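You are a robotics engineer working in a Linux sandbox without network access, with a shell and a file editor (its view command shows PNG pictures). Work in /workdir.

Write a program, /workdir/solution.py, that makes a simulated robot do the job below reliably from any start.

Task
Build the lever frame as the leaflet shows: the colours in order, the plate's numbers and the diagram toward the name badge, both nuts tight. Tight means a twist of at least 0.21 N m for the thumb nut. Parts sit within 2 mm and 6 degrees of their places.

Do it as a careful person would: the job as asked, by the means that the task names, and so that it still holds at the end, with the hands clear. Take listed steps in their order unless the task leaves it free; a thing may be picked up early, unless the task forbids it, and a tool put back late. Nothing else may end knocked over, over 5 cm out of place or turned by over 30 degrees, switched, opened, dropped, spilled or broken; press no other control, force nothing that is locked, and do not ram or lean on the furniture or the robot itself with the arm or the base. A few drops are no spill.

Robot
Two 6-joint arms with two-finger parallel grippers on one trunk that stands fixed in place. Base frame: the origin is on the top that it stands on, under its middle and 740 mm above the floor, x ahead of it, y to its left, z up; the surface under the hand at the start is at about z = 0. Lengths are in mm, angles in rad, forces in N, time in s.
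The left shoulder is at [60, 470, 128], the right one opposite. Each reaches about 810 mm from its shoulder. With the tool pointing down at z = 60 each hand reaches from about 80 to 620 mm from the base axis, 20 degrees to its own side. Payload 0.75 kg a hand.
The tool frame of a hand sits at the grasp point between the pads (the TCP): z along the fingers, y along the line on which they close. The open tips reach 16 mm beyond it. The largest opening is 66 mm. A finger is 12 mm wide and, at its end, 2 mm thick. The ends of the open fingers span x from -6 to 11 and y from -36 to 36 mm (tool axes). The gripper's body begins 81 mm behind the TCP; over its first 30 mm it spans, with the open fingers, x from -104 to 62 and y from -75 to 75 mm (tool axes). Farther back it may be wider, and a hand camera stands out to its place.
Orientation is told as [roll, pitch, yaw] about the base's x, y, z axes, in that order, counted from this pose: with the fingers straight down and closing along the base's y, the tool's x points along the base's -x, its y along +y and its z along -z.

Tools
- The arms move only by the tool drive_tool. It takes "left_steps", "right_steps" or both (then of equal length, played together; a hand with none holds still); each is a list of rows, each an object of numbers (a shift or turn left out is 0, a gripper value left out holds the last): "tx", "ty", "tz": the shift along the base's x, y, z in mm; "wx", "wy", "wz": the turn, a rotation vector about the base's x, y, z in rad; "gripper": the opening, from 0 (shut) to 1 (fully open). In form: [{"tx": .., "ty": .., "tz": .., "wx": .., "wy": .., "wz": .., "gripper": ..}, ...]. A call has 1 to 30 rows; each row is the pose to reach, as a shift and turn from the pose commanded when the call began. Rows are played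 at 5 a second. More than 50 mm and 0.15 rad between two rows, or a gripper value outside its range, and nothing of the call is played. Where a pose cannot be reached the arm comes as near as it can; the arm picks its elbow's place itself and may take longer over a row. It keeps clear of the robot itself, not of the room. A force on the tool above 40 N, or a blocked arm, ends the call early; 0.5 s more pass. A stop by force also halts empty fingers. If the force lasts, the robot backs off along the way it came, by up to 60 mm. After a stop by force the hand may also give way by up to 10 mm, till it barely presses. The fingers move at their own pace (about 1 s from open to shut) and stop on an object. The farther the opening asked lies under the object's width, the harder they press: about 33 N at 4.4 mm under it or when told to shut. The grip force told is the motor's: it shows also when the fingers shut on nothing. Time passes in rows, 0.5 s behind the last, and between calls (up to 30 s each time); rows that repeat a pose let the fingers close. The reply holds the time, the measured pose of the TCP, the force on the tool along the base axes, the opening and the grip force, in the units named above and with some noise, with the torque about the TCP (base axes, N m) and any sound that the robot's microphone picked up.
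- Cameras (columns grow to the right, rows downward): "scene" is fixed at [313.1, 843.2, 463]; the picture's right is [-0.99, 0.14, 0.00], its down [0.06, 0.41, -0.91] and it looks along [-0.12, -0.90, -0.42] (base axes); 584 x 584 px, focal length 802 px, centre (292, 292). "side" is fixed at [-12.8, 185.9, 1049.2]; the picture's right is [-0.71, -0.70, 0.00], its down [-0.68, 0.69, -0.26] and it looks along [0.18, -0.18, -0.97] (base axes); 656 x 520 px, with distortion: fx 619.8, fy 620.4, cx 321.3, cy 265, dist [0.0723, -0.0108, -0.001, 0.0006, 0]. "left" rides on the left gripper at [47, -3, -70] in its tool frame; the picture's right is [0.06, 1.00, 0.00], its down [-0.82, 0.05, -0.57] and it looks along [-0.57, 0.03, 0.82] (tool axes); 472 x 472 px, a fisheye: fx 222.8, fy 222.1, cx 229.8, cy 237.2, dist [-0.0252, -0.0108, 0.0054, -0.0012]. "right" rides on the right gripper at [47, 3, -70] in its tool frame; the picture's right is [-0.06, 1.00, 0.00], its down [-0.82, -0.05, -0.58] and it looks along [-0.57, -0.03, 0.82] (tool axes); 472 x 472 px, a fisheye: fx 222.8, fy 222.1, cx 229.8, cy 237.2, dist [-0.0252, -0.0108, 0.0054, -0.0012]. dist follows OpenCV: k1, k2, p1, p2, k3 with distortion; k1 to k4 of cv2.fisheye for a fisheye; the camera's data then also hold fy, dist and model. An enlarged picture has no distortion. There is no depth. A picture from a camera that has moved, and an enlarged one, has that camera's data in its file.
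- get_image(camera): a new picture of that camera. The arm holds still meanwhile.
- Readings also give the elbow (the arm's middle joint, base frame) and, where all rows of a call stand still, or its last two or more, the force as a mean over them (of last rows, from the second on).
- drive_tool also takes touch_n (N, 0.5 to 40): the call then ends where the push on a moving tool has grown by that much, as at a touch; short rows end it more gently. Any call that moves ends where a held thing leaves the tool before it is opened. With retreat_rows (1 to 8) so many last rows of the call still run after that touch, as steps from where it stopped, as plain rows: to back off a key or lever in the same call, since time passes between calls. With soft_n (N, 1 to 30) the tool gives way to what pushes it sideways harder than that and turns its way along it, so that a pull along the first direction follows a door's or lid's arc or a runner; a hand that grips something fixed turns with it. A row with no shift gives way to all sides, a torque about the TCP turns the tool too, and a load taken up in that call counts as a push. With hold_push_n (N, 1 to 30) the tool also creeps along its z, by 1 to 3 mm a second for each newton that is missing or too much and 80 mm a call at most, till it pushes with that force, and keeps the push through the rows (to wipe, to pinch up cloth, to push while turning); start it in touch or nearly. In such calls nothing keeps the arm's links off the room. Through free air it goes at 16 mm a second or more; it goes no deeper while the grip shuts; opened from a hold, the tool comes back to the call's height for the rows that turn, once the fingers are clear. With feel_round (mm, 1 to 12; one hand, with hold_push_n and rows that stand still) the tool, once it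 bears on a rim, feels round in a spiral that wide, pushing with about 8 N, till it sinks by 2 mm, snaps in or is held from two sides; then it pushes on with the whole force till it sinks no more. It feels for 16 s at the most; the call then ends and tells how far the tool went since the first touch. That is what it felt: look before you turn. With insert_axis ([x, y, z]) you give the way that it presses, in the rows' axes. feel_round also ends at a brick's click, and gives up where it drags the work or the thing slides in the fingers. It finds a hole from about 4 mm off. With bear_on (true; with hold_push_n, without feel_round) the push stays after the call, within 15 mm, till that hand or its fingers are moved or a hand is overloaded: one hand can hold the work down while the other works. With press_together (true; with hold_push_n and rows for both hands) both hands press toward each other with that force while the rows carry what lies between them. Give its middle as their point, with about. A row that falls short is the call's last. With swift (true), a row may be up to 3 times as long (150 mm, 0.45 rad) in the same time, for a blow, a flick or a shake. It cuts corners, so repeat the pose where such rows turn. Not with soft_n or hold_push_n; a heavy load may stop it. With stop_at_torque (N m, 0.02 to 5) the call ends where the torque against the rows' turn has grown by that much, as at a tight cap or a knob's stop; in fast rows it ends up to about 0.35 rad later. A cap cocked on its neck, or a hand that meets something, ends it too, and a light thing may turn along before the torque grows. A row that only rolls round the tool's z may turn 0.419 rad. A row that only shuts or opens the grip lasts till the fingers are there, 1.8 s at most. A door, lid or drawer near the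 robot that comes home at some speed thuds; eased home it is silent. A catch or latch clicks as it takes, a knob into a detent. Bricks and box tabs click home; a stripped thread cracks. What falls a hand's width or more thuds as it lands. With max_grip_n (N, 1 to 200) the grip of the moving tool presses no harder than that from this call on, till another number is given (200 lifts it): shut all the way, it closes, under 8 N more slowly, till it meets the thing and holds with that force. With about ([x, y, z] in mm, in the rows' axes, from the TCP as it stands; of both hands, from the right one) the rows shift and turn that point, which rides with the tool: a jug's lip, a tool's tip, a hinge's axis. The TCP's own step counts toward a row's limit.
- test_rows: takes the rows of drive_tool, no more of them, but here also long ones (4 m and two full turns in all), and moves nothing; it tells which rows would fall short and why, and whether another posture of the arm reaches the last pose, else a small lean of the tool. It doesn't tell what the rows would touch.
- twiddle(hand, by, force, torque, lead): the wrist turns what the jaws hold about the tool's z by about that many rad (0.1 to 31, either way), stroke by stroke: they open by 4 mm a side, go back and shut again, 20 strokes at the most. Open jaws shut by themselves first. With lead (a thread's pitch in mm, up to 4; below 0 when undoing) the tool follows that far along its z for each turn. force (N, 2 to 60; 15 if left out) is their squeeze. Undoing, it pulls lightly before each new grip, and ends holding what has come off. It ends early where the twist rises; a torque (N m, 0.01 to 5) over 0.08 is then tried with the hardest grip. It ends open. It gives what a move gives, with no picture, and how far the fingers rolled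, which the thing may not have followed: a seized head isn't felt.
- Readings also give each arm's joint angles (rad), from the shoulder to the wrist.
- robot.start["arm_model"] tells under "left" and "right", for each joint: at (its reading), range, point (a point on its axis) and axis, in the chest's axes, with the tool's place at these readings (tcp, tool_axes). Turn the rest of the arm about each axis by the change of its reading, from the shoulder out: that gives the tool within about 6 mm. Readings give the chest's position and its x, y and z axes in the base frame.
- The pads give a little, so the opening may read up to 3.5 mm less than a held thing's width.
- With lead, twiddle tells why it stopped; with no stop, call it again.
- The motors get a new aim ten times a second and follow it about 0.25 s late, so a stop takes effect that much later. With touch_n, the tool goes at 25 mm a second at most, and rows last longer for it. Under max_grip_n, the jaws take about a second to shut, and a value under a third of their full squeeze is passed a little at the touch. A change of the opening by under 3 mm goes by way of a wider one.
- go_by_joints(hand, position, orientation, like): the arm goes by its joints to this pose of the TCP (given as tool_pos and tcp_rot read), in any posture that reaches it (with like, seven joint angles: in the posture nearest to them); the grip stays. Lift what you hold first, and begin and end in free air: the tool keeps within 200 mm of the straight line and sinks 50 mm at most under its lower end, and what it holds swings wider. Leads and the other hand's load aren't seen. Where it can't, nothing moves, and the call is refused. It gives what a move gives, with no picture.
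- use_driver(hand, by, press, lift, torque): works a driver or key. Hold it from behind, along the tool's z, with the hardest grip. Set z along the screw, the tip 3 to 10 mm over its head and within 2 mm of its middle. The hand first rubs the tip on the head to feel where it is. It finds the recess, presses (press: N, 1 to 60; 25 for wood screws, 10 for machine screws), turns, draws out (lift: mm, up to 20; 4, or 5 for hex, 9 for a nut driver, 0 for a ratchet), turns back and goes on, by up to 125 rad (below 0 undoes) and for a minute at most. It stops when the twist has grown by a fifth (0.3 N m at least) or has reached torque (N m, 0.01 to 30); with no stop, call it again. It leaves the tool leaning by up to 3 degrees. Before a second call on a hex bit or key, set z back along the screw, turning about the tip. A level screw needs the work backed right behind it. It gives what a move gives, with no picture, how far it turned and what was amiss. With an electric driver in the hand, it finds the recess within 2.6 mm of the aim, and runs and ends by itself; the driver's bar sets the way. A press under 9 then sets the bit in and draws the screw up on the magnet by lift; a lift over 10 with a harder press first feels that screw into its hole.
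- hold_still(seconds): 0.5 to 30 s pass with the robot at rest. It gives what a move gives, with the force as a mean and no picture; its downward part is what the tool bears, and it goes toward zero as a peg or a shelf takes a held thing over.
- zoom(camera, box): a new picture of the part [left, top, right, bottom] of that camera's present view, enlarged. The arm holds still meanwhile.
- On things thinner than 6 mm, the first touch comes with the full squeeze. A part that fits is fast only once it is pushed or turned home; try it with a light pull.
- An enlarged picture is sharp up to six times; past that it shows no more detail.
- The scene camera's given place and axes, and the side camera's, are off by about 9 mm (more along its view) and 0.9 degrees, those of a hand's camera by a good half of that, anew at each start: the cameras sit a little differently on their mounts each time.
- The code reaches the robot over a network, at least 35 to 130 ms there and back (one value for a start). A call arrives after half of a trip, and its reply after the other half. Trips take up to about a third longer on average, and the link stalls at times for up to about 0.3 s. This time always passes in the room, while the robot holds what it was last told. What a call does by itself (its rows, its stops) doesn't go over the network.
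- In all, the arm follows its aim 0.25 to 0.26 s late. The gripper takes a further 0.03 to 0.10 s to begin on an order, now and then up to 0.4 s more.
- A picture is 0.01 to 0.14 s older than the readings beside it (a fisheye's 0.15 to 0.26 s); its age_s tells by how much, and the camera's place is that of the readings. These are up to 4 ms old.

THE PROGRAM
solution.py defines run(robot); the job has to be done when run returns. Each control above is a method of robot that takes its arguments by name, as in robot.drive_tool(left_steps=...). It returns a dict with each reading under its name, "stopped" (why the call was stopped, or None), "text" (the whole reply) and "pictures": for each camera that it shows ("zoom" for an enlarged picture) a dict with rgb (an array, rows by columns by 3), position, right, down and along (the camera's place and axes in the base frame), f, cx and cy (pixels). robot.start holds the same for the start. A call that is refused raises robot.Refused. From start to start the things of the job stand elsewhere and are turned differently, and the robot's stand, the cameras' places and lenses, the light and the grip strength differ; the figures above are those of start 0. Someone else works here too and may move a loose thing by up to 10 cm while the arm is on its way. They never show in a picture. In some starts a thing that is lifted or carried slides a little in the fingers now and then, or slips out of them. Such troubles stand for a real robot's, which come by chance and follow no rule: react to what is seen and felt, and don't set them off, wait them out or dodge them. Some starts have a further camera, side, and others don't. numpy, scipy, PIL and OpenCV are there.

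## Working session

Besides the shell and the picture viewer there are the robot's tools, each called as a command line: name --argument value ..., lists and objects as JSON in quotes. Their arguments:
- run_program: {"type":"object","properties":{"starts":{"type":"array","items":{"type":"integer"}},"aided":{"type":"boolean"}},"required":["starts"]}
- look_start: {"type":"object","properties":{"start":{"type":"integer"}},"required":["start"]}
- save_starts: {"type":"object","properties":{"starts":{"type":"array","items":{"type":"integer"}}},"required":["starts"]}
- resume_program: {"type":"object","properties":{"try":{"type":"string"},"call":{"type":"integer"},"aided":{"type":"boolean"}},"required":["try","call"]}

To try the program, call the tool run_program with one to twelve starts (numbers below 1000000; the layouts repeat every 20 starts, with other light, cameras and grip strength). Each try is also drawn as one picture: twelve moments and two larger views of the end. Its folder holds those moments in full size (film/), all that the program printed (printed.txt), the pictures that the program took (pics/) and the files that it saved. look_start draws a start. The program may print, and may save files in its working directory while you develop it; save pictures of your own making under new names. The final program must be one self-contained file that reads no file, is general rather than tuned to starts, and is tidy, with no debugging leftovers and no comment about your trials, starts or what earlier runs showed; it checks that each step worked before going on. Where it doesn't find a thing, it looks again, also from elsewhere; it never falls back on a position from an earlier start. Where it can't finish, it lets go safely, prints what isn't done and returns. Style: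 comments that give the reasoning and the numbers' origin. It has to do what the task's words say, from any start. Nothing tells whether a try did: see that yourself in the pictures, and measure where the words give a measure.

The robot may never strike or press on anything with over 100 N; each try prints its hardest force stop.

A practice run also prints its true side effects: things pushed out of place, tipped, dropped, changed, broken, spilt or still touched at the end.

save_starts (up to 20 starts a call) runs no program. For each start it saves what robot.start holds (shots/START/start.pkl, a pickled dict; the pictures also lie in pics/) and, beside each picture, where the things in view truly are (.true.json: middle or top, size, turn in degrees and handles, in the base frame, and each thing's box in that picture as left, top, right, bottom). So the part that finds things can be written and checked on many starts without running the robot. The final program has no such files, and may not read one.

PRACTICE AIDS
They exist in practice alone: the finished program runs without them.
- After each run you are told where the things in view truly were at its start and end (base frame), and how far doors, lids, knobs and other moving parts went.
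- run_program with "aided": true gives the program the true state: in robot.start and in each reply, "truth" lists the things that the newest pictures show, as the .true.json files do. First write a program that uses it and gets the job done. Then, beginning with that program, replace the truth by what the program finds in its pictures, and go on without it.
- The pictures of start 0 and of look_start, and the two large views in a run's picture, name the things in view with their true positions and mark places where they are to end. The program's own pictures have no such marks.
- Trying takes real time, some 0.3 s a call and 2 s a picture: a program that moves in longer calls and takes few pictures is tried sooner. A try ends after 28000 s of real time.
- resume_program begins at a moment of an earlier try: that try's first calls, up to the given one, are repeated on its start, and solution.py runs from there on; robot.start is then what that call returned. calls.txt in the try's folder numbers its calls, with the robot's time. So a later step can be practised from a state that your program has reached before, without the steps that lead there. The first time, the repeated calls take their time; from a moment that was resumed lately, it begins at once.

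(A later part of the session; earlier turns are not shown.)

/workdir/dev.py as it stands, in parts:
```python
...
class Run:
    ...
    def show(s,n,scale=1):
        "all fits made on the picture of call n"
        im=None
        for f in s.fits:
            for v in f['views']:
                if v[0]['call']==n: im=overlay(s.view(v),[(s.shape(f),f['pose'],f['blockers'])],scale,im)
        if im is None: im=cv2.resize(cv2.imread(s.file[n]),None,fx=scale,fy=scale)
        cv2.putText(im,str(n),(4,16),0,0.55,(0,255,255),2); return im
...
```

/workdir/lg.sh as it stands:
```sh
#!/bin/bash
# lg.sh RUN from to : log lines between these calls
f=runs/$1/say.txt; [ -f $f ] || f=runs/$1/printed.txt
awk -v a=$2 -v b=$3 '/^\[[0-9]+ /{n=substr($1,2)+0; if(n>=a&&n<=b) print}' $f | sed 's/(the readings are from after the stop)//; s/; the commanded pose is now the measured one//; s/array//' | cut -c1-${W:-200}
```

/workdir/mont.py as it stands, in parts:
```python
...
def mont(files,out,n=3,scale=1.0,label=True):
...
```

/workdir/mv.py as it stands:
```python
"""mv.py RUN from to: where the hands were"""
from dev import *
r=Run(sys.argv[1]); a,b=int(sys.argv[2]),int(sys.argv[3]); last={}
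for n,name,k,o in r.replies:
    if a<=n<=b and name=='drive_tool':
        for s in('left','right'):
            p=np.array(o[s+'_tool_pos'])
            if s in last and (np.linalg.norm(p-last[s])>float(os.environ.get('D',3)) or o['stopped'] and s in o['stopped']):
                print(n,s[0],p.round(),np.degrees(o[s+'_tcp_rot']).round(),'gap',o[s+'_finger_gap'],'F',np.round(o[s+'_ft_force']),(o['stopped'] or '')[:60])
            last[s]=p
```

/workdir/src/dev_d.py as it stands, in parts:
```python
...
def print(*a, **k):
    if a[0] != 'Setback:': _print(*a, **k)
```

```bash
cd /workdir && cat src/hooks.py src/dev_d.py build.py; cat src/p2_vision.py
```

```text
# ---- development hooks ----
import pickle, base64, zlib, time, os, traceback
np.set_printoptions(precision=2, suppress=True, linewidth=170)
LOG = dict(fits=[], moves=[], looks=[], truth=[], notes=[], replies=[], pics=[])
T0, CAP = [time.time()], [3600]
class Spy:
    def __init__(s, robot, n=0):
        s.r, s.n, s.start, s.Refused, s.t, s.truth = robot, n, robot.start, robot.Refused, 0, {}
        s.see(robot.start)
    def see(s, out):
        s.t = out.get('time', s.t)
        tr = out.get('truth')
        if tr:
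            LOG['truth'].append((s.n, tr))
    def __getattr__(s, name):
        if name.startswith('__'): raise AttributeError(name)
        def call(**k):
            if time.time() - T0[0] > CAP[0]: raise RuntimeError('real-time cap')
            out = getattr(s.r, name)(**k); s.n += 1; s.see(out)
            for c, p in (out.get('pictures') or {}).items(): p['call'] = s.n; p['cam'] = c; LOG['pics'].append(s.n)
            if name not in ('zoom', 'get_image'):
                LOG['replies'].append((s.n, name, {a: b for a, b in k.items() if 'steps' not in a}, {a: b for a, b in out.items() if a not in ('pictures', 'truth', 'arm_model')}))
            return out
        return call
SPY = [None]
def shape_name(shape):
    return next((k for k, v in globals().items() if v is shape), None) or shape
def light(v):
    return ({k: x for k, x in v.lens.items() if k != 'rgb'}, v.camera, v.blockers)
_fit = fit
def fit(views, shape, guess, spread, blockers=NOTHING, pivot=(0, 0, 0), starts=4):
    f = _fit(views, shape, guess, spread, blockers, pivot, starts)
    name = shape_name(shape)
    LOG['fits'].append(dict(views=[light(v) for v in views], shape=name if isinstance(name, str) else dict(name.__dict__), guess=guess, spread=spread, blockers=blockers, pivot=pivot, starts=starts,
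                            pose=f.pose, support=f.support, count=f.count, weakest=f.weakest, information=f.information, n=SPY[0].n))
    return f
_move = Arm.move
def move(self, *a, **k):
    before = self.joints
    try: return _move(self, *a, **k)
    finally: LOG['moves'].append(dict(n=SPY[0].n, side=self.side, before=before, goal=self.goal, joints=self.joints, aim=self.solve(self.aim, self.joints), heading=self.heading, sag=self.sag, k=k,
                                      off=difference(self.pose, self.forward(self.goal + self.offsets)[0]), tool=self.pose))
Arm.move = move
_look = Arm.look
def look(self, points=None):
    v = _look(self, points)
    LOG['looks'].append(dict(n=SPY[0].n, side=self.side, view=light(v), joints=self.joints, gap=self.gap, tool=self.pose, mount=self.mount, offsets=self.offsets))
    return v
Arm.look = look
def freeze(o):
    if isinstance(o, Spy): return ('@spy',)
    if isinstance(o, Shape): return ('@shape', shape_name(o))
    if isinstance(o, dict): return {k: freeze(v) for k, v in o.items()}
    if isinstance(o, list): return [freeze(v) for v in o]
    if isinstance(o, tuple): return ('@tuple', [freeze(v) for v in o])
    if type(o).__name__ in ('Arm', 'Job', 'Part', 'Fit'): return ('@obj', type(o).__name__, id(o), freeze(o.__dict__))
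    if isinstance(o, np.ndarray) and o.dtype == np.uint8: return np.zeros_like(o)
    return o
def thaw(o, seen):
    if isinstance(o, tuple) and o and isinstance(o[0], str) and o[0][:1] == '@':
        if o[0] == '@spy': return SPY[0]
        if o[0] == '@tuple': return tuple(thaw(o[1], seen))
        if o[0] == '@shape': return globals()[o[1]]
        if o[2] not in seen:
            seen[o[2]] = x = object.__new__(globals()[o[1]]); x.__dict__.update(thaw(o[3], seen))
        return seen[o[2]]
    if isinstance(o, dict): return {k: thaw(v, seen) for k, v in o.items()}
    if isinstance(o, list): return [thaw(v, seen) for v in o]
    return o
def checkpoint(job, name):
    SPY[0].hold_still(seconds=0.5)
    pickle.dump((SPY[0].n, freeze(job)), open(f'ck_{name}.pkl', 'wb')); say('checkpoint', name)
def restore():
    SPY[0].n, state = pickle.loads(zlib.decompress(base64.b64decode(CKPT)))
    job = thaw(state, {}); JOB.append(job)
    for p in job.levers + job.pillars + job.nuts + [job.base, job.plate, job.diagram]: p.__dict__.setdefault('fell', False); p.__dict__.setdefault('width', 0)
    job.parts = job.levers + job.pillars + job.nuts + [job.plate, job.diagram]
    for a in job.arms: a.__dict__.setdefault('bias', np.zeros(3))
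    return job
def say(*a):
    with open('say.txt', 'a') as f: print(f'[{SPY[0].n} {SPY[0].t:.0f}s]', ' '.join(str(x) for x in a).replace('np.float64', '').replace('  ', ' ').replace('  ', ' '), file=f)
def xyzw(m): return np.r_[m[:3, 3], np.degrees(turn_of(m))]
JOB = []
_init = Bench.__init__
def init(self, robot): JOB.append(self); _init(self, robot)
Bench.__init__ = init
_run = globals().get('run')
def run(robot):
    SPY[0] = Spy(robot); t = T0[0] = time.time()
    try: experiment(SPY[0])
    except Exception:
        traceback.print_exc(limit=-3, file=__import__('sys').stdout)
        if JOB: pickle.dump((SPY[0].n, freeze(JOB[-1])), open('ck_fail.pkl', 'wb'))
    finally:
        pickle.dump(LOG, open('log.pkl', 'wb')); print('calls', SPY[0].n, 'time', SPY[0].t, 'real', round(time.time() - t))

def truth_now(word):
    seen = {}
    for n, tr in LOG['truth'][-3:]:
        for t in tr:
            if word in t['name']: seen[(t['name'], *np.round(t['centre'], -1))] = t
    return [(t['centre'], t['yaw'], t['tilt']) for t in seen.values()]
def report(job, part=None):
    if part is None: return ''
    checkpoint(job, 'trouble%d' % SPY[0].n)
    return 'thought', np.round(xyzw(part.pose)), 'true', truth_now(part.name.split()[0]), 'base', truth_now('base')
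_manage = Job.manage
def manage(self, step, *a, **k):
    if a: say('STEP', step.__name__, a[0].name)
    ok = _manage(self, step, *a, **k)
    if ok and a and (a[0] in (self.levers[-1], self.pillars[-1], self.plate, self.nuts[-1])): checkpoint(self, a[0].name.split()[-1])
    return ok
Job.manage = manage
# drop harness: opens the fingers at a random moment after a grip
SALT = 2
ODDS = {LEVER: 0.35, PILLAR: 0.3, NUT: 0.5, PLATE: 0.9, DIAGRAM: 0.7}
CAP[0] = 3000
RNG, DUE, DONE = [None], {}, set()
_grasp = Handling.grasp
def grasp(self, arm, part, *a):
    DUE.pop(arm.side, None)
    _grasp(self, arm, part, *a)
    if id(part) not in DONE and RNG[0].random() < ODDS[part.shape]:
        DUE[arm.side] = (part, SPY[0].t + RNG[0].uniform(0.5, 7))
Handling.grasp = grasp
_play = Arm.play
def play(self, aims, grip=None, squeeze=200):
    part, due = DUE.get(self.side, (None, 0))
    if part is not None and part.carrier is self and grip is None:
        k = max(0, int((due - SPY[0].t) / 0.2) - 1)
        if k < len(aims):
            path = [self.aim]
            for aim in aims: path += line(path[-1], aim, 48, 0.14)
            path = path[1:]
            k = min(k, 24, len(path) - 1)
            path = path[:k + 5]
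            rows = [self.row(aim) for aim in path]
            rows[k]['gripper'] = min((self.gap + 7) / WIDEST, 1)
            self.note(self.robot.drive_tool(**{self.side + '_steps': rows}))
            self.aim = path[-1]
            _play(self, [self.aim], 0)
            self.goal = self.joints
            DONE.add(id(part)); del DUE[self.side]
            say('DROP', part.name, np.round(xyzw(path[k] @ part.local)))
            raise Trouble('fake slip')
    _play(self, aims, grip, squeeze)
Arm.play = play
def tighten(self, arm, nut, stud, z):
    arm.move(raised(arm.pose, 25), pace=10)
Job.tighten = tighten
FORCE = [False]
_posture = Arm.posture
def posture(self, target, margin):
    return None if margin == 0.06 and FORCE[0] else _posture(self, target, margin)
Arm.posture = posture
def fake_flip(job, plate):
    DONE.add(id(plate)); plate.pose = plate.pose @ pose((0, 0, PLATE_TOP), (np.pi, 0, 0))
    say('FLIP', job.turn_over(plate))
def experiment(robot):
    RNG[0] = np.random.default_rng(int(abs(robot.start['left_tool_pos'][0] * 1000 + robot.start['right_tool_pos'][1] * 77)) + SALT)
    job = Job(robot)
    job.manage(job.take_stock)
    skip = False
    for name, *step in job.steps():
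        if skip and step[1].shape in (PLATE, NUT): continue
        t = robot.t
        FORCE[0] = step[1] is job.levers[-1] and RNG[0].random() < 0.3
        if FORCE[0]: say('FORCED right arm')
        if step[1] is job.plate and RNG[0].random() < 0.35: job.manage(functools.partial(fake_flip, job, job.plate), tries=1)
        ok = job.manage(*step)
        if not ok or id(step[1]) in DONE: print('recovered' if ok else 'FAILED', name, 'dropped' if id(step[1]) in DONE else '', round(robot.t - t), 's, call', robot.n)
        if not ok:
            job.withdraw()
            skip = skip or step[1].shape in (PILLAR, PLATE)
    job.withdraw()
_print = print
def print(*a, **k):
    if a[0] != 'Setback:': _print(*a, **k)
"""python3 build.py            -> final solution.py
   python3 build.py X [ckpt]   -> dev build with hooks + src/dev_X.py (ckpt: a pickle to embed as CKPT)"""
import sys,glob,base64,zlib
parts=[open(f).read() for f in sorted(glob.glob('/workdir/src/p[0-9]*.py'))]
if len(sys.argv)>1:
    parts.append(open('/workdir/src/hooks.py').read())
    if len(sys.argv)>2: parts.append('CKPT=%r\n'%base64.b64encode(zlib.compress(open(sys.argv[2],'rb').read())))
    parts.append(open(f'/workdir/src/dev_{sys.argv[1]}.py').read())
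src='\n'.join(parts); compile(src,'solution.py','exec'); open('/workdir/solution.py','w').write(src); print(len(src.splitlines()),'lines')

# ----------------------------------------------------------------------------------------------
# Seeing: a shape is laid over a picture and moved till its edges lie on the picture's edges
# ----------------------------------------------------------------------------------------------

DIRECTIONS = 8          # edges are sorted by their direction, in steps of 22.5 degrees
FAINTEST_EDGE = 5.0     # grey levels per pixel; the cameras' grain stays under it once smoothed


def bent(lens, angle):
    """OpenCV's fisheye model: how far from the middle, in focal lengths, a ray at this angle shows."""
    return angle * np.polyval([*lens["dist"][::-1], 1], angle ** 2)


def lens_pixels(lens, points):
    """Column and row of points given in camera axes."""
    centre = np.array([lens["cx"], lens["cy"]])
    if lens.get("model") != "fisheye":
        return points[..., :2] / np.maximum(points[..., 2:], 1e-3) * lens["f"] + centre
    out = np.hypot(points[..., :1], points[..., 1:2])
    scale = bent(lens, np.arctan2(out, points[..., 2:])) / np.maximum(out, 1e-9)
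    return points[..., :2] * scale * [lens["f"], lens["fy"]] + centre


class View:
    """One picture, the camera's pose, and the solids (the fingers) that are in its way."""

    def __init__(self, picture, camera, blockers=NOTHING):
        self.lens, self.camera, self.blockers = picture, camera, blockers
        self.image = cv2.GaussianBlur(picture["rgb"].astype(np.float32), (0, 0), 0.7)
        self.size = np.array(self.image.shape[1::-1])

    def shades(self):
        """The logarithms of each pixel's red, green and blue, as a share of the colour of the
        picture's lighter part, which is mostly table."""
        light = self.image.sum(2)
        low, high = np.percentile(light, (70, 92))
        return np.log(self.image / np.median(self.image[(light >= low) & (light <= high)], 0) + 0.06)

    def pixels(self, points):
        return lens_pixels(self.lens, apply(inverse(self.camera), points))

    def shows(self, points, pixels):
        inside = ((pixels > 4) & (pixels < self.size - 5)).all(-1)
        if self.lens.get("model") == "fisheye":
            inside &= np.linalg.norm(pixels - self.size / 2, axis=-1) < self.size[0] / 2 - 10
        return inside & ((points - self.camera[:3, 3]) @ self.camera[:3, 2] > 5)

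    def colours(self, pixels):
        where = pixels.astype(np.float32).reshape(-1, *pixels.shape[-2:])
        found = cv2.remap(self.image, where, None, cv2.INTER_CUBIC, borderMode=cv2.BORDER_REPLICATE)
        return found.reshape(*pixels.shape[:-1], 3)

    def covered(self, solids, height):
        """The pixels of a whole view that are outside the lens, or on solids that stand over height."""
        ticks = np.arange(2, self.size[0], 4)
        out = np.stack(np.meshgrid(ticks - self.lens["cx"], ticks - self.lens["cy"]), 2).reshape(-1, 2)
        radius, angles = np.linalg.norm(out, axis=1), np.linspace(0, 1.5, 50)
        angle = np.interp(radius / self.lens["f"], bent(self.lens, angles), angles)
        rays = np.c_[unit(out) * np.sin(angle)[:, None], np.cos(angle)] @ self.camera[:3, :3].T
        eye = self.camera[:3, 3]
        ends = eye + rays * (height - eye[2]) / np.minimum(rays[:, 2:], -0.3)
        covered = np.any([hidden(eye, ends, solid[None]) for solid in solids], 0)
        covered |= radius > self.size[0] / 2 - 10
        return covered.reshape(len(ticks), -1).repeat(4, 0).repeat(4, 1)

    def distances(self):
        """For each direction, how far each pixel lies from the nearest edge that runs that way."""
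        gx = cv2.Sobel(self.image, cv2.CV_32F, 1, 0)
        gy = cv2.Sobel(self.image, cv2.CV_32F, 0, 1)
        channel = (gx ** 2 + gy ** 2).argmax(2)[..., None]
        gx, gy = (np.take_along_axis(g, channel, 2)[..., 0] for g in (gx, gy))
        edges = cv2.Canny(gx.astype(np.int16), gy.astype(np.int16), 5 * FAINTEST_EDGE,
                          8 * FAINTEST_EDGE, L2gradient=True) > 0
        angle, step = np.arctan2(gy, gx), np.pi / DIRECTIONS
        masks = [edges & (np.abs(wrap(angle - i * step, np.pi)) < 0.9 * step) for i in range(DIRECTIONS)]
        return np.array([cv2.distanceTransform(np.uint8(~mask), cv2.DIST_L2, 3) for mask in masks])

    def edge_distance(self, pixels, normals):
        sort = np.round(np.arctan2(normals[:, 1], normals[:, 0]) / np.pi * DIRECTIONS).astype(int)
        at = np.clip(pixels + 0.5, 0, self.size - 1).astype(int)
        return self.distances[sort % DIRECTIONS, at[..., 1], at[..., 0]]

    def edge_offsets(self, pixels, normals, reach):
        """For each pixel, the signed way along its normal to the likeliest edge (NaN: none)."""
        way = np.arange(-reach - 1, reach + 1.01, 0.5)
        line = pixels[:, None] + way[:, None] * normals[:, None]
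        side = 1.5 * normals[:, None, ::-1] * [1, -1]
        profile = (self.colours(line - side) + self.colours(line) + self.colours(line + side)) / 3
        slope = np.linalg.norm(profile[:, 2:] - profile[:, :-2], axis=2)
        before, here, after, way = slope[:, :-2], slope[:, 1:-1], slope[:, 2:], way[2:-2]
        peak = (here >= before) & (here > after) & (here > FAINTEST_EDGE)
        worth = np.where(peak, np.sqrt(here) * np.exp(-(way / reach) ** 2), 0)
        best = np.arange(len(pixels)), worth.argmax(1)
        bend = np.minimum(before[best] - 2 * here[best] + after[best], -1e-6)
        offsets = way[best[1]] + 0.25 * (before[best] - after[best]) / bend
        return np.where(worth[best] > 0, offsets, np.nan)


class Outline:
    """The visible edge samples of a shape in one view, and how they move with the shape."""

    def __init__(self, view, shape, place, blockers, pivot=(0, 0, 0), chosen=None):
        points, tangents = shape.samples(apply(inverse(place), view.camera[:3, 3]))
        if chosen is None:
            chosen = np.flatnonzero(np.isfinite(points[:, 0]))
            world = apply(place, points[chosen])
            shown = view.shows(world, view.pixels(world))
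            solids = np.concatenate([shape.solids_at(place), blockers, view.blockers])
            chosen = chosen[shown][~hidden(view.camera[:3, 3], world[shown], solids)]
        self.chosen = chosen = chosen[np.isfinite(points[chosen, 0])]
        points, tangents = points[chosen], tangents[chosen]
        nudged = points + 0.1 * np.vstack([np.zeros(3), np.eye(3)])[:, None]
        pixels = view.pixels(apply(place, nudged))
        self.pixels = pixels[0]
        shift = np.moveaxis(pixels[1:] - pixels[0], 0, 2) / 0.1        # pixels per mm, n x 2 x 3
        self.motion = np.concatenate([shift, np.cross((points - pivot)[:, None], shift)], 2)
        along = np.einsum("nij,nj->ni", shift, tangents)
        length = np.maximum(np.linalg.norm(along, axis=1), 1e-9)
        self.normals = along[:, ::-1] * [1, -1] / length[:, None]
        # An edge seen end-on piles its samples on a few pixels; they count for that much less.
        self.weights = np.minimum(length / np.linalg.norm(shift, axis=(1, 2)) * 1.41, 1) ** 2

    def misfit(self, view, steps, cap, most=120):
        """Mean distance from the picture's edges (0 to 1) after each of these steps."""
        some = slice(None, None, len(self.pixels) // most + 1)
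        pixels = self.pixels[some] + np.einsum("nij,kj->kni", self.motion[some], steps, optimize=True)
        far = np.minimum(view.edge_distance(pixels, self.normals[some]), cap) / cap
        return far @ self.weights[some] / self.weights[some].sum()


class Fit:
    def __init__(self, place, shown=0.0, count=0.0, weakest=0.0, information=None):
        self.pose = place
        self.shown = shown              # how many samples of the outline are in sight
        self.count = count              # how many of them lie on edges of the picture
        self.support = count / max(shown, 1)
        self.score = 2 * count - shown  # hits less misses
        self.weakest = weakest          # that share, among the edges that run the worst way
        self.information = information  # inverse covariance of shift and turn, in the part's axes


def stepped(place, step, pivot):
    """place, shifted along its own axes and turned about its own point pivot."""
    return place @ pose(np.add(pivot, step[:3]), step[3:]) @ pose(np.negative(pivot))


def refine(views, shape, guess, spread, blockers, pivot, step, reaches):
    """Gauss-Newton on the edges' offsets, looking less and less far for each sample's edge."""
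    chosen = [None] * len(views)
    for k, reach in enumerate(reaches):
        place = stepped(guess, step, pivot)
        outlines = [Outline(view, shape, place, blockers, pivot, None if k % 3 == 0 else seen)
                    for view, seen in zip(views, chosen)]
        chosen = [outline.chosen for outline in outlines]
        used = [(v, o) for v, o in zip(views, outlines) if len(o.pixels)]
        if sum(o.weights.sum() for o in outlines) < 8:
            return Fit(guess), step
        offsets = np.concatenate([v.edge_offsets(o.pixels, o.normals, reach) for v, o in used])
        rates = np.vstack([np.einsum("ni,nij->nj", o.normals, o.motion) for _, o in used])
        shares = np.concatenate([o.weights for _, o in used])
        found = np.isfinite(offsets)
        offsets = np.where(found, offsets, 0)
        # Neighbouring samples err alike, so all of them together count as 40, each good to 0.4 px.
        trust = min(1, 40 / shares.sum()) / max(0.4, reach / 5) ** 2
        change = np.zeros(6)
        for _ in range(4):
            left = offsets - rates @ change
            weights = trust * shares * found / (1 + (left / (0.25 * reach)) ** 2)
            information = rates.T * weights @ rates
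            change = np.linalg.solve(information + np.diag(spread ** -2),
                                     rates.T @ (weights * offsets) - step / spread ** 2)
        step = step + change
    hits = shares * found * np.exp(-((offsets - rates @ change) / 1.2) ** 2)
    normals = np.vstack([o.normals for _, o in used])
    weakest = eigvalsh(normals.T * hits @ normals, normals.T * shares @ normals + 1e-6 * np.eye(2))[0]
    return Fit(stepped(guess, step, pivot), shares.sum(), hits.sum(), weakest, information), step


def fit(views, shape, guess, spread, blockers=NOTHING, pivot=(0, 0, 0), starts=4):
    """The shape's pose near guess. spread: how far off guess may be (mm and rad, its own axes)."""
    spread = np.array(spread, float)
    outlines = [(v, Outline(v, shape, guess, blockers, pivot)) for v in views]
    outlines = [(v, o) for v, o in outlines if o.weights.sum() >= 4]
    if not outlines:
        return Fit(guess)
    motion = np.concatenate([o.motion for _, o in outlines])
    apart = np.einsum("nij,nik->jk", motion, motion) / len(motion)    # mean square pixels a step

    def misfit(steps, cap):
        unlikely = 0.004 * ((steps / spread) ** 2).sum(1)
        return np.mean([o.misfit(v, steps, cap) for v, o in outlines], 0) + unlikely

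    # Parallel edges make for many false fits: try poses at random, and follow the best few.
    chance = np.random.default_rng(0)
    steps = np.vstack([np.zeros(6), chance.normal(size=(1500, 6)) * spread * 1.2])
    cap = np.clip(np.sqrt(np.diag(apart) @ spread ** 2) / 2, 3, 8)
    for scale in (0.35, 0.15):
        best = steps[np.argsort(misfit(steps, cap))[:30]]
        steps = np.vstack([best, np.repeat(best, 25, 0) + chance.normal(size=(750, 6)) * spread * scale])
        cap = max(3, cap * 0.7)
    steps, fits = steps[np.argsort(misfit(steps, cap))[:300]], []
    while len(steps) and len(fits) < starts:
        found, step = refine(views, shape, guess, spread, blockers, pivot, steps[0],
                             (5, 4, 3, 2.5, 2, 2))
        fits.append((found.support - 0.002 * ((step / spread) ** 2).sum(), found))
        for tried in (steps[0], step):
            steps = steps[np.einsum("kj,jl,kl->k", steps - tried, apart, steps - tried) > 2.0 ** 2]
    return max(fits, key=lambda pair: pair[0])[1]


def apart(a, b, shape, by=4):
    """Whether a shape at these two poses is more than one sighting of the same thing."""
    if shape in ROUND_SHAPES:                   # their yaw makes no difference
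        a, b = (apply(m, [(0, 0, 0), (0, 0, shape.hull[:, 2].max())]) for m in (a, b))
        return np.abs(a.mean(0) - b.mean(0)).max() > by or abs(unit(a[1] - a[0]) @ unit(b[1] - b[0])) < 0.95
    step = difference(a, b)
    return np.linalg.norm(step[:3]) > by or np.linalg.norm(step[3:]) > by / 27


@functools.cache
def aspects(shape):
    """200 directions spread all round a shape, and 64 samples of the edges that show from each."""
    k = np.arange(200) + 0.5
    z, turn = 1 - k / 100, k * np.pi * (3 - np.sqrt(5))
    directions = np.c_[np.sqrt(1 - z * z) * np.cos(turn), np.sqrt(1 - z * z) * np.sin(turn), z]
    samples = []
    for eye in shape.middle + 260 * directions:
        edges = np.array(shape.samples(eye))
        points, tangents = edges = edges[:, np.isfinite(edges[0, :, 0])]
        length = np.linalg.norm(np.cross(tangents, unit(points - eye)), axis=1)
        along = np.cumsum(length ** 2 * ~hidden(eye, points, shape.solids))
        samples.append(edges[:, np.searchsorted(along, (np.arange(64) + 0.5) / 64 * along[-1])])
    return directions, np.array(samples)


class Search:
    """Tries very many poses of a shape in a whole view, by looking each sample's misfit up in maps:
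    one for each direction of an edge, and one of how unlike the shape's own the colour is."""

    RIM = 80        # pixels added round the maps, so that no shifted sample falls off them

    def __init__(self, view, shape, blockers, unlike=None):
        self.view, self.shape = view, shape
        self.core = shape.core[np.linspace(0, len(shape.core) - 1, 24).astype(int)]
        colour = np.zeros(view.size) if unlike is None else np.clip(unlike - 0.6, 0, 1)
        maps = np.concatenate([np.minimum(view.distances / 4, 1), [colour]])
        # Where tall things are in the way, a sample counts as it would among chance edges.
        maps[:, view.covered(np.concatenate([blockers, view.blockers]), 40)] = 0.6
        rim = (self.RIM, self.RIM)
        self.maps = np.pad(np.uint8(100 * maps), ((0, 0), rim, rim), constant_values=60)

    def cells(self, pixels):
        """Where in the first map these pixels are."""
        return np.int32(pixels.clip(0, self.view.size - 1) + self.RIM + 0.5) @ self.maps.strides[:0:-1]

    def misfits(self, places, ticks=None):
        """For each pose, shifted by each of ticks along x and along y, the misfit (0 to 200)."""
        directions, samples = aspects(self.shape)
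        turns, origins = places[:, :3, :3], places[:, None, :3, 3]
        eyes = (self.view.camera[:3, 3] - origins) @ turns - self.shape.middle
        turns = turns.swapaxes(1, 2)
        edges = samples[(eyes[:, 0] @ directions.T).argmax(1)] @ turns[:, None]
        points = np.concatenate([edges[:, 0], self.core @ turns], 1) + origins
        pixels = self.view.pixels(points)
        along = self.view.pixels(points[:, :64] + edges[:, 1]) - pixels[:, :64]
        sort = np.full(points.shape[:2], DIRECTIONS)
        sort[:, :64] = np.round(np.arctan2(along[..., 0], -along[..., 1]) / np.pi * DIRECTIONS) % DIRECTIONS
        cells = sort * self.maps.strides[0] + self.cells(pixels)
        if ticks is not None:
            shifts = [np.multiply.outer(self.view.pixels(points + way) - pixels, ticks) for way in np.eye(3)[:2]]
            x, y = (self.maps.strides[:0:-1] @ np.int32(shift.clip(-self.RIM / 2, self.RIM / 2).round())
                    for shift in shifts)
            cells = (cells[..., None] + x)[..., None] + y[:, :, None]
        found = self.maps.take(cells)
        return found[:, :64].sum(1, np.uint16) / 64 + found[:, 64:].sum(1, np.uint16) / len(self.core)

    def anywhere(self, rests, yaws, middle, half):
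        """Poses in a square of the table, the likeliest first.

        rests: the shape's poses on the spot (how it lies, how high) before it is turned by one of yaws."""
        tile = 50.0                             # over this width a shape's look hardly changes
        ticks = np.arange(-tile / 2, tile / 2, 2.5)
        room = np.stack(np.meshgrid(ticks, ticks, (15, 50, 100)), -1)
        count = int(np.ceil(2 * half / tile))
        lies = np.array([standing(0, 0, 0, yaw) @ rest for rest in rests for yaw in yaws
                         if self.shape not in ROUND_SHAPES or abs(rest[2, 2]) < 0.99 or yaw < yaws[0] + 0.4])
        found = []
        for index in np.ndindex(count, count):
            spot = np.r_[middle + (np.array(index) - (count - 1) / 2) * tile, 0]
            if self.maps[-1].take(self.cells(self.view.pixels(spot + room))).min() > 30:
                continue                        # nothing of its colour shows here
            for places in np.array_split(pose(spot) @ lies, len(lies) // 20 + 1):
                misfits = self.misfits(places, ticks).reshape(len(places), -1)
                places[:, :2, 3] += ticks[np.transpose(np.divmod(misfits.argmin(1), len(ticks)))]
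                found += zip(misfits.min(1), places)
        return [place for _, place in sorted(found, key=lambda pair: pair[0])]

    def any_way(self, place):
        """The least misfit near this pose, however the shape leans, and the pose that has it."""
        chance, places, middle = np.random.default_rng(0), place[None], self.shape.middle
        spread = np.r_[4, 4, 4, np.minimum(9 / self.shape.reach, 0.3)]
        for scale in (1, 0.7, 0.5, 0.3, 0.2):
            steps = chance.normal(size=(600, 6)) * spread * scale
            nudges = np.tile(np.eye(4), (600, 1, 1))
            nudges[:, :3, :3] = Rotation.from_rotvec(steps[:, 3:]).as_matrix()
            nudges[:, :3, 3] = steps[:, :3] + middle - nudges[:, :3, :3] @ middle
            places = np.concatenate([places, np.resize(places, nudges.shape) @ nudges])
            misfits = self.misfits(places)
            places = places[np.argsort(misfits)[:12]]
        return misfits.min(), places[0]


def distinct(places, shape, most, possible=None):
    """The first few of these poses that differ from each other and are possible."""
    kept = []
    for place in places[:2000]:
        if len(kept) < most and all(apart(place, other, shape, 8) for other in kept):
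            if possible is None or possible(place):
                kept.append(place)
    return kept
```

```bash
cd /workdir && for s in 14 16 18 20; do echo == $s; grep -h "STEP\|DROP\|TROUBLE\|FLIP" runs/033_start$s/say.txt | sed 's/(the readings are from after the stop)//; s/; the commanded pose is now the measured one//; s/array//' | cut -c1-210; done
```

```text
== 14
[52 52s] STEP set_lever yellow lever
[64 77s] DROP yellow lever [270. 121. 52. 2. -6. -83.]
[65 78s] TROUBLE fake slip ('thought', ([264., 130., 42., -1., -6., -82.]), 'true', [([338.0, 130.0, 34.0], -82.0, 111)], 'base', [([286.0, 59.0, 36.0], -82.0, 0)])
[101 122s] TROUBLE the yellow lever is 6 mm wide, but the fingers closed to 12 mm ('thought', ([284., 123., 57., -89., 78., -53.]), 'true', [([338.0, 130.0, 34.0], -82.0, 111)], 'base', [([286.0, 59.0, 36.0], -
[137 170s] TROUBLE the yellow lever is 6 mm wide, but the fingers closed to 11 mm ('thought', ([284., 123., 57., -89., 78., -53.]), 'true', [([338.0, 131.0, 34.0], -82.0, 112)], 'base', [([286.0, 59.0, 36.0], -
[173 217s] TROUBLE the yellow lever is 6 mm wide, but the fingers closed to 12 mm ('thought', ([284., 124., 57., -89., 78., -53.]), 'true', [([338.0, 131.0, 34.0], -82.0, 111)], 'base', [([286.0, 59.0, 36.0], -
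[209 265s] TROUBLE the yellow lever is 6 mm wide, but the fingers closed to 11 mm ('thought', ([284., 124., 57., -89., 78., -53.]), 'true', [([338.0, 132.0, 34.0], -82.0, 111)], 'base', [([286.0, 59.0, 36.0], -
[245 312s] TROUBLE the yellow lever is 6 mm wide, but the fingers closed to 11 mm ('thought', ([284., 125., 57., -89., 78., -53.]), 'true', [([338.0, 129.0, 34.0], -83.0, 111)], 'base', [([286.0, 59.0, 36.0], -
[281 359s] TROUBLE the left arm: stopped in row 1 (left hand): the force on the tool passed its limit at 40 N  ('thought', ([284., 124., 54., -87., 78., -54.]), 'true', [([338.0, 129.0, 34.0], -83.0, 111)], 'ba
[298 381s] TROUBLE the yellow lever is 6 mm wide, but the fingers closed to 12 mm ('thought', ([285., 123., 56., -89., 79., -53.]), 'true', [([338.0, 127.0, 34.0], -82.0, 111)], 'base', [([286.0, 58.0, 36.0], -
[303 391s] STEP set_lever red lever
[316 409s] DROP red lever [274. 219. 148. 2. -3. -83.]
[317 410s] TROUBLE fake slip ('thought', ([269., 115., 74., -0., -3., -82.]), 'true', [([269.0, 218.0, 61.0], -78.0, 0)], 'base', [([286.0, 58.0, 36.0], -82.0, 0)])
[374 484s] STEP set_lever blue lever
[381 495s] DROP blue lever [323. 289. 42. 3. -0. -82.]
[382 496s] TROUBLE fake slip ('thought', ([317., 286., 40., 0., -0., -80.]), 'true', [([316.0, 287.0, 67.0], -81.0, 0)], 'base', [([286.0, 59.0, 36.0], -82.0, 0)])
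[440 566s] STEP set_lever black lever
[465 602s] STEP set_lever brown lever
[492 645s] STEP set_lever white lever
[516 680s] STEP set_pillar pillar
[535 713s] TROUBLE the pillar is not where it was ('thought', ([165., 15., 0., 0., 0., 60.]), 'true', [([191.0, -40.0, 17.0], -30.0, 0), ([195.0, -226.0, 23.0], -90.0, 0)], 'base', [([286.0, 59.0, 36.0], -82.0,
[567 756s] STEP set_pillar pillar
[598 798s] STEP set_plate plate
[608 814s] DROP plate [ 217. -179. 100. 2. -2. -84.]
[609 815s] TROUBLE fake slip ('thought', ([154., -75., 167., 1., -0., -83.]), 'true', [([232.0, -219.0, 16.0], -87.0, 18)], 'base', [([286.0, 59.0, 36.0], -82.0, 0)])
[640 856s] TROUBLE the right arm: stopped in row 6 (right hand): the force on the tool passed its limit at 45 N  ('thought', ([ 233., -217., 13., 16., -15., -86.]), 'true', [([232.0, -218.0, 16.0], -87.0, 18)],
[653 877s] TROUBLE the right arm: stopped in row 6 (right hand): the force on the tool passed its limit at 41 N  ('thought', ([ 234., -218., 13., 15., -14., -86.]), 'true', [([232.0, -218.0, 16.0], -87.0, 18)],
[666 898s] TROUBLE the right arm: stopped in row 6 (right hand): the force on the tool passed its limit at 44 N  ('thought', ([ 234., -218., 13., 15., -14., -86.]), 'true', [([232.0, -218.0, 16.0], -87.0, 17)],
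[677 918s] TROUBLE the right arm: stopped in row 6 (right hand): the force on the tool passed its limit at 44 N  ('thought', ([ 234., -218., 13., 14., -14., -86.]), 'true', [([232.0, -218.0, 16.0], -87.0, 17)],
[688 938s] TROUBLE the right arm: stopped in row 6 (right hand): the force on the tool passed its limit at 41 N  ('thought', ([ 234., -217., 14., 14., -14., -86.]), 'true', [([232.0, -218.0, 16.0], -87.0, 17)],
[700 958s] TROUBLE the right arm: stopped in row 2 (right hand): the force on the tool passed its limit at 52 N  ('thought', ([ 234., -217., 13., 14., -14., -86.]), 'true', [([232.0, -218.0, 16.0], -87.0, 17)],
[711 978s] TROUBLE the right arm: stopped in row 6 (right hand): the force on the tool passed its limit at 40 N  ('thought', ([ 234., -217., 14., 14., -14., -86.]), 'true', [([232.0, -218.0, 16.0], -87.0, 17)],
[715 989s] STEP set_diagram diagram
[745 1029s] TROUBLE the right arm cannot reach [344. 54. 142.] ('thought', ([331., 80., 39., 8., 15., -83.]), 'true', [([334.0, 66.0, 91.0], -84.0, 15)], 'base', [([286.0, 59.0, 36.0], -82.0, 0)])
[765 1064s] DROP diagram [168. 23. 45. 4. -1. -87.]
[766 1065s] TROUBLE fake slip ('thought', ([167., 16., 35., 0., 0., -90.]), 'true', [([160.0, 13.0, 54.0], -90.0, 0)], 'base', [([286.0, 59.0, 36.0], -82.0, 0)])
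[822 1157s] TROUBLE the right arm cannot reach [345. 51. 142.] ('thought', ([333., 80., 49., 6., 12., -83.]), 'true', [([336.0, 68.0, 102.0], -84.0, 13)], 'base', [([286.0, 59.0, 36.0], -82.0, 0)])
== 16
[52 50s] STEP set_lever yellow lever
[75 85s] STEP set_lever red lever
[99 119s] STEP set_lever blue lever
[108 138s] DROP blue lever [194. 94. 63. 1. -6. -84.]
[109 139s] TROUBLE fake slip ('thought', ([238., 67., 56., -0., -3., -85.]), 'true', [([108.0, 184.0, 9.0], 139.0, 90)], 'base', [([286.0, 68.0, 36.0], -85.0, 0)])
[177 229s] STEP set_lever black lever
[201 265s] STEP set_lever brown lever
[226 304s] STEP set_lever white lever
[255 342s] STEP set_pillar pillar
[282 388s] DROP pillar [171. 47. 52. -1. -3. -59.]
[283 389s] TROUBLE fake slip ('thought', ([169., 145., 84., 0., 0., -60.]), 'true', [([168.0, 15.0, 17.0], 157.0, 0), ([203.0, -214.0, 23.0], -89.0, 0)], 'base', [([286.0, 68.0, 36.0], -85.0, 0)])
[328 450s] STEP set_pillar pillar
[371 528s] FLIP True
[371 528s] STEP set_plate plate
[427 623s] TROUBLE the left arm: stopped in row 2 (left hand): the force on the tool passed its limit at 43 N  ('thought', ([151., -44., 4., -7., -6., 90.]), 'true', [([154.0, -41.0, 6.0], 90.0, 8)], 'base', [(
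[431 643s] TROUBLE the left hand finds no free way ('thought', ([151., -44., 4., -7., -6., 90.]), 'true', [([154.0, -41.0, 6.0], 90.0, 8)], 'base', [([286.0, 68.0, 36.0], -85.0, 0)])
[434 658s] TROUBLE the left hand finds no free way ('thought', ([151., -44., 4., -7., -6., 90.]), 'true', [([154.0, -41.0, 6.0], 90.0, 8)], 'base', [([286.0, 68.0, 36.0], -85.0, 0)])
[437 673s] TROUBLE the left hand finds no free way ('thought', ([151., -44., 4., -7., -6., 90.]), 'true', [([154.0, -41.0, 6.0], 90.0, 8)], 'base', [([286.0, 68.0, 36.0], -85.0, 0)])
[440 689s] TROUBLE the left hand finds no free way ('thought', ([151., -44., 4., -7., -6., 90.]), 'true', [([154.0, -41.0, 6.0], 90.0, 8)], 'base', [([286.0, 68.0, 36.0], -85.0, 0)])
[443 705s] TROUBLE the left hand finds no free way ('thought', ([151., -44., 4., -7., -6., 90.]), 'true', [([154.0, -41.0, 6.0], 90.0, 8)], 'base', [([286.0, 68.0, 36.0], -85.0, 0)])
[446 720s] TROUBLE the left hand finds no free way ('thought', ([151., -44., 4., -7., -6., 90.]), 'true', [([154.0, -41.0, 6.0], 90.0, 8)], 'base', [([286.0, 68.0, 36.0], -85.0, 0)])
[449 735s] TROUBLE the left hand finds no free way ('thought', ([151., -44., 4., -7., -6., 90.]), 'true', [([154.0, -41.0, 6.0], 90.0, 8)], 'base', [([286.0, 68.0, 36.0], -85.0, 0)])
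[452 741s] STEP set_diagram diagram
[464 760s] DROP diagram [331. 81. 65. -0. 9. -88.]
[465 762s] TROUBLE fake slip ('thought', ([327., 70., 48., -2., 7., -85.]), 'true', [([329.0, 77.0, 79.0], -85.0, 5)], 'base', [([286.0, 68.0, 36.0], -85.0, 0)])
== 18
[52 54s] STEP set_lever yellow lever
[62 75s] DROP yellow lever [325. 335. 68. 5. 1. -93.]
[63 76s] TROUBLE fake slip ('thought', ([319., 321., 155., -0., 0., -92.]), 'true', [([314.0, 328.0, 67.0], -90.0, 0)], 'base', [([290.0, 57.0, 36.0], -98.0, 0)])
[108 134s] STEP set_lever red lever
[122 161s] DROP red lever [291. 97. 53. 3. -6. -99.]
[123 162s] TROUBLE fake slip ('thought', ([282., 98., 42., -1., -6., -98.]), 'true', [([355.0, 83.0, 34.0], -98.0, 111)], 'base', [([290.0, 57.0, 36.0], -98.0, 0)])
[213 300s] TROUBLE the red lever is 6 mm wide, but the fingers closed to 12 mm ('thought', ([302., 89., 55., -78., 91., -63.]), 'true', [([355.0, 83.0, 34.0], -98.0, 112)], 'base', [([290.0, 57.0, 36.0], -98.0,
[243 343s] TROUBLE the left arm: stopped in row 1 (left hand): the force on the tool passed its limit at 40 N  ('thought', ([304., 94., 56., -92., 84., -69.]), 'true', [([356.0, 88.0, 34.0], -94.0, 112)], 'base
[248 352s] TROUBLE the red lever lies where no hand can get at it ('thought', ([304., 94., 56., -92., 84., -69.]), 'true', [([356.0, 88.0, 34.0], -94.0, 112)], 'base', [([290.0, 57.0, 36.0], -98.0, 0)])
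[296 411s] TROUBLE the left arm: stopped in row 1 (left hand): the force on the tool passed its limit at 47 N  ('thought', ([304., 92., 56., -88., 86., -67.]), 'true', [([356.0, 89.0, 34.0], -93.0, 112)], 'base
[301 420s] TROUBLE the red lever lies where no hand can get at it ('thought', ([304., 92., 56., -88., 86., -67.]), 'true', [([356.0, 88.0, 34.0], -93.0, 112)], 'base', [([290.0, 57.0, 36.0], -98.0, 0)])
[353 486s] TROUBLE the left arm: stopped in row 1 (left hand): the force on the tool passed its limit at 50 N  ('thought', ([304., 93., 56., -90., 85., -68.]), 'true', [([357.0, 88.0, 34.0], -94.0, 112)], 'base
[370 509s] TROUBLE the left arm: stopped in row 1 (left hand): the force on the tool passed its limit at 49 N  ('thought', ([304., 93., 56., -89., 86., -68.]), 'true', [([356.0, 88.0, 34.0], -96.0, 111)], 'base
[375 519s] STEP set_lever blue lever
[396 546s] STEP set_lever black lever
[424 587s] STEP set_lever brown lever
[434 607s] DROP brown lever [285. 270. 56. 5. 1. -95.]
[435 608s] TROUBLE fake slip ('thought', ([235., 125., 92., 1., -3., -96.]), 'true', [([293.0, 244.0, 22.0], 80.0, 90)], 'base', [([290.0, 57.0, 36.0], -98.0, 0)])
[531 751s] STEP set_lever white lever
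[552 782s] STEP set_pillar pillar
[571 817s] TROUBLE the pillar is not where it was ('thought', ([165., 15., 0., 0., 0., 60.]), 'true', [([206.0, 93.0, 17.0], -66.0, 0), ([205.0, -221.0, 23.0], -91.0, 0)], 'base', [([290.0, 57.0, 36.0], -98.0, 
[605 869s] STEP set_pillar pillar
[632 907s] STEP set_plate plate
[642 925s] DROP plate [ 237. 22. 192. 4. 1. -100.]
[643 926s] TROUBLE fake slip ('thought', ([241., 70., 163., 2., 1., -99.]), 'true', [([143.0, 62.0, 3.0], -96.0, 180)], 'base', [([290.0, 57.0, 36.0], -98.0, 0)])
[713 1053s] TROUBLE the left arm: stopped in row 1 (left hand): the force on the tool passed its limit at 44 N  ('thought', ([148., 2., -0., -1., -1., 91.]), 'true', [([140.0, 3.0, 3.0], 93.0, 0)], 'base', [([2
[821 1219s] TROUBLE the plate catches on a stud ('thought', ([275., 58., 58., 0., 0., -98.]), 'true', [([272.0, 60.0, 58.0], -98.0, 8)], 'base', [([290.0, 57.0, 36.0], -98.0, 0)])
[862 1296s] TROUBLE the plate catches on a stud ('thought', ([275., 56., 58., -2., -2., -98.]), 'true', [([272.0, 58.0, 57.0], -98.0, 5)], 'base', [([290.0, 57.0, 36.0], -98.0, 0)])
[901 1369s] TROUBLE the plate catches on a stud ('thought', ([275., 56., 56., -1., -1., -98.]), 'true', [([272.0, 58.0, 56.0], -98.0, 4)], 'base', [([290.0, 56.0, 36.0], -98.0, 0)])
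[939 1442s] TROUBLE the plate catches on a stud ('thought', ([275., 57., 56., -1., -1., -98.]), 'true', [([272.0, 59.0, 56.0], -98.0, 5)], 'base', [([290.0, 56.0, 36.0], -98.0, 0)])
[976 1513s] TROUBLE the plate catches on a stud ('thought', ([275., 56., 57., -1., -1., -98.]), 'true', [([272.0, 59.0, 56.0], -98.0, 4)], 'base', [([290.0, 56.0, 36.0], -98.0, 0)])
[1014 1586s] TROUBLE the plate catches on a stud ('thought', ([275., 56., 56., -1., -1., -98.]), 'true', [([272.0, 59.0, 56.0], -98.0, 4)], 'base', [([290.0, 56.0, 36.0], -98.0, 0)])
[1018 1596s] STEP set_diagram diagram
[1061 1655s] TROUBLE the right arm cannot reach [338. 40. 138.] ('thought', ([341., 71., 39., 10., 16., -98.]), 'true', [([340.0, 57.0, 91.0], -99.0, 16)], 'base', [([290.0, 57.0, 36.0], -98.0, 0)])
[1081 1690s] DROP diagram [287. 48. 77. 2. 4. -98.]
[1082 1691s] TROUBLE fake slip ('thought', ([340., 48., 60., -1., 3., -99.]), 'true', [([244.0, 26.0, 71.0], -97.0, 15)], 'base', [([290.0, 57.0, 36.0], -98.0, 0)])
== 20
[51 52s] STEP set_lever yellow lever
[74 90s] STEP set_lever red lever
[98 126s] STEP set_lever blue lever
[118 159s] STEP set_lever black lever
[140 193s] STEP set_lever brown lever
[150 215s] DROP brown lever [255. 386. 38. -2. 0. -64.]
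[151 216s] TROUBLE fake slip ('thought', ([206., 358., 55., -0., -0., -70.]), 'true', [([285.0, 392.0, 67.0], -67.0, 0)], 'base', [([268.0, 33.0, 36.0], -85.0, 0)])
[192 281s] STEP set_lever white lever
[201 295s] DROP white lever [246. 251. 41. -3. -0. -64.]
[202 296s] TROUBLE fake slip ('thought', ([249., 259., 39., 0., 0., -68.]), 'true', [([245.0, 257.0, 67.0], -68.0, 0), ([246.0, 256.0, 68.0], -68.0, 0)], 'base', [([268.0, 33.0, 36.0], -85.0, 0)])
[226 330s] TROUBLE the white lever is not seen in its place ('thought', ([257., -42., 3., -2., -1., -85.]), 'true', [([227.0, -42.0, 33.0], -84.0, 79)], 'base', [([268.0, 33.0, 36.0], -85.0, 0)])
[358 525s] STEP set_pillar pillar
[383 570s] DROP pillar [241. 142. 103. -2. 1. -80.]
[384 571s] TROUBLE fake slip ('thought', ([242., 143., 102., 0., 0., -84.]), 'true', [([270.0, 160.0, 26.0], 141.0, 90), ([205.0, -220.0, 23.0], -90.0, 0)], 'base', [([268.0, 33.0, 36.0], -85.0, 0)])
[453 664s] STEP set_pillar pillar
[463 680s] DROP pillar [ 214. -211. 40. 4. -2. -115.]
[464 681s] TROUBLE fake slip ('thought', ([ 205., -216., 38., -0., 0., -120.]), 'true', [([239.0, 153.0, 35.0], -62.0, 0), ([205.0, -220.0, 23.0], -91.0, 0)], 'base', [([268.0, 33.0, 36.0], -85.0, 0)])
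[518 750s] STEP set_plate plate
[529 766s] DROP plate [ 211. -219. 84. 2. -4. -84.]
[530 767s] TROUBLE fake slip ('thought', ([210., -92., 128., 0., -0., -87.]), 'true', [([206.0, -267.0, 23.0], -90.0, 0)], 'base', [([268.0, 33.0, 36.0], -85.0, 0)])
[611 916s] TROUBLE not found: nut, nut ('thought', ([ 206., -265., 20., 0., 0., -90.]), 'true', [([206.0, -267.0, 23.0], -90.0, 0)], 'base', [([268.0, 33.0, 36.0], -85.0, 0)])
[653 1009s] TROUBLE not found: nut, nut ('thought', ([ 206., -265., 20., 0., 0., -90.]), 'true', [([206.0, -267.0, 23.0], -90.0, 0)], 'base', [([268.0, 33.0, 36.0], -85.0, 0)])
[705 1114s] TROUBLE not found: nut, nut ('thought', ([ 206., -265., 20., 0., 0., -90.]), 'true', [([206.0, -267.0, 23.0], -90.0, 0)], 'base', [([268.0, 33.0, 36.0], -85.0, 0)])
[708 1119s] STEP set_diagram diagram
[717 1134s] DROP diagram [ 351. -120. 42. 2. -3. -84.]
[718 1135s] TROUBLE fake slip ('thought', ([316., 12., 59., -1., 3., -85.]), 'true', [([350.0, -169.0, 60.0], -89.0, 0)], 'base', [([268.0, 33.0, 36.0], -85.0, 0)])
[792 1280s] TROUBLE not found: nut, nut ('thought', ([ 350., -168., 6., 0., 0., -89.]), 'true', [([350.0, -169.0, 60.0], -89.0, 0)], 'base', [([268.0, 33.0, 36.0], -85.0, 0)])
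[834 1366s] TROUBLE not found: nut, nut ('thought', ([ 350., -168., 6., 0., 0., -89.]), 'true', [([350.0, -169.0, 60.0], -89.0, 0)], 'base', [([268.0, 33.0, 36.0], -85.0, 0)])
[879 1456s] TROUBLE not found: nut, nut ('thought', ([ 350., -168., 6., 0., 0., -89.]), 'true', [([350.0, -169.0, 60.0], -89.0, 0)], 'base', [([268.0, 33.0, 36.0], -85.0, 0)])
```

```bash
cd /workdir && W=170 ./lg.sh 033_start14 65 137 | grep -v "spot\|examine" ; python3 mv.py 033_start14 90 102; python3 -c "
from dev import *
r=Run('033_start14')
ns=[n for n in r.file if 86<=n<=104]; print(sorted(ns))
mont([r.show(n) for n in sorted(ns)[-6:]],'v/a.png',3,1)
"; cat mont.py
```

```text
[65 78s] checkpoint trouble64
[65 78s] TROUBLE fake slip ('thought', ([264., 130., 42., -1., -6., -82.]), 'true', [([338.0, 130.0, 34.0], -82.0, 111)], 'base', [([286.0, 59.0, 36.0], -82.0, 0)])
[71 86s] check white lever 0.79 [ 1.1 1.6 1.8 0.3 -0.2 0.7]
[72 86s] check blue lever 0.72 [ 0.1 1.6 1.3 0.1 -0.1 0.5]
[73 86s] check black lever 0.79 [ 0.2 1.7 0.9 0.3 -0.1 1. ]
[88 103s] FOUND yellow lever [283.6 122.1 57.3 -88.6 77. -53.8]
[90 109s] check yellow lever 0.85 [-0.8 0. 0.7 -1.3 0. 0.5]
[100 121s] gap 11.7 [-0.6 -0. -1.8 0.1 -0.5 0.6]
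[101 122s] checkpoint trouble100
[101 122s] TROUBLE the yellow lever is 6 mm wide, but the fingers closed to 12 mm ('thought', ([284., 123., 57., -89., 78., -53.]), 'true', [([338.0, 130.0, 34.0], -82.0,
[107 132s] check white lever 0.81 [ 1.7 0.7 1.7 0.3 -0.2 0. ]
[108 132s] check blue lever 0.73 [ 1.3 -0.2 1.1 0.2 -0.2 -0.3]
[109 132s] check black lever 0.79 [ 0.7 0.4 0.6 0.2 -0. 0.1]
[124 151s] FOUND yellow lever [283.4 122.2 58.4 -88.2 77.5 -53.3]
[126 157s] check yellow lever 0.83 [-1.1 1.1 1.5 -1.2 -0.1 0. ]
[136 169s] gap 11.1 [-1.4 0.4 -2. 0.3 -0.9 0.4]
[137 170s] checkpoint trouble136
[137 170s] TROUBLE the yellow lever is 6 mm wide, but the fingers closed to 11 mm ('thought', ([284., 123., 57., -89., 78., -53.]), 'true', [([338.0, 131.0, 34.0], -82.0,
[86, 88, 90]
import sys,cv2,numpy as np
def mont(files,out,n=3,scale=1.0,label=True):
    ims=[]
    for f in files:
        im=cv2.imread(f) if isinstance(f,str) else f.copy()
        if scale!=1: im=cv2.resize(im,None,fx=scale,fy=scale,interpolation=cv2.INTER_AREA if scale<1 else cv2.INTER_CUBIC)
        if label and isinstance(f,str): cv2.putText(im,f.split('/')[-1][:-4],(4,14),0,0.45,(0,255,255),1)
        ims.append(im)
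    H=max(i.shape[0] for i in ims); W=max(i.shape[1] for i in ims)
    ims=[cv2.copyMakeBorder(i,0,H-i.shape[0],0,W-i.shape[1],0) for i in ims]
    n=min(n,len(ims))
    while len(ims)%n: ims.append(np.zeros_like(ims[0]))
    cv2.imwrite(out,np.vstack([np.hstack(ims[i:i+n]) for i in range(0,len(ims),n)]))
if __name__=='__main__':
    mont(sys.argv[4:],sys.argv[1],int(sys.argv[2]),float(sys.argv[3]))
```

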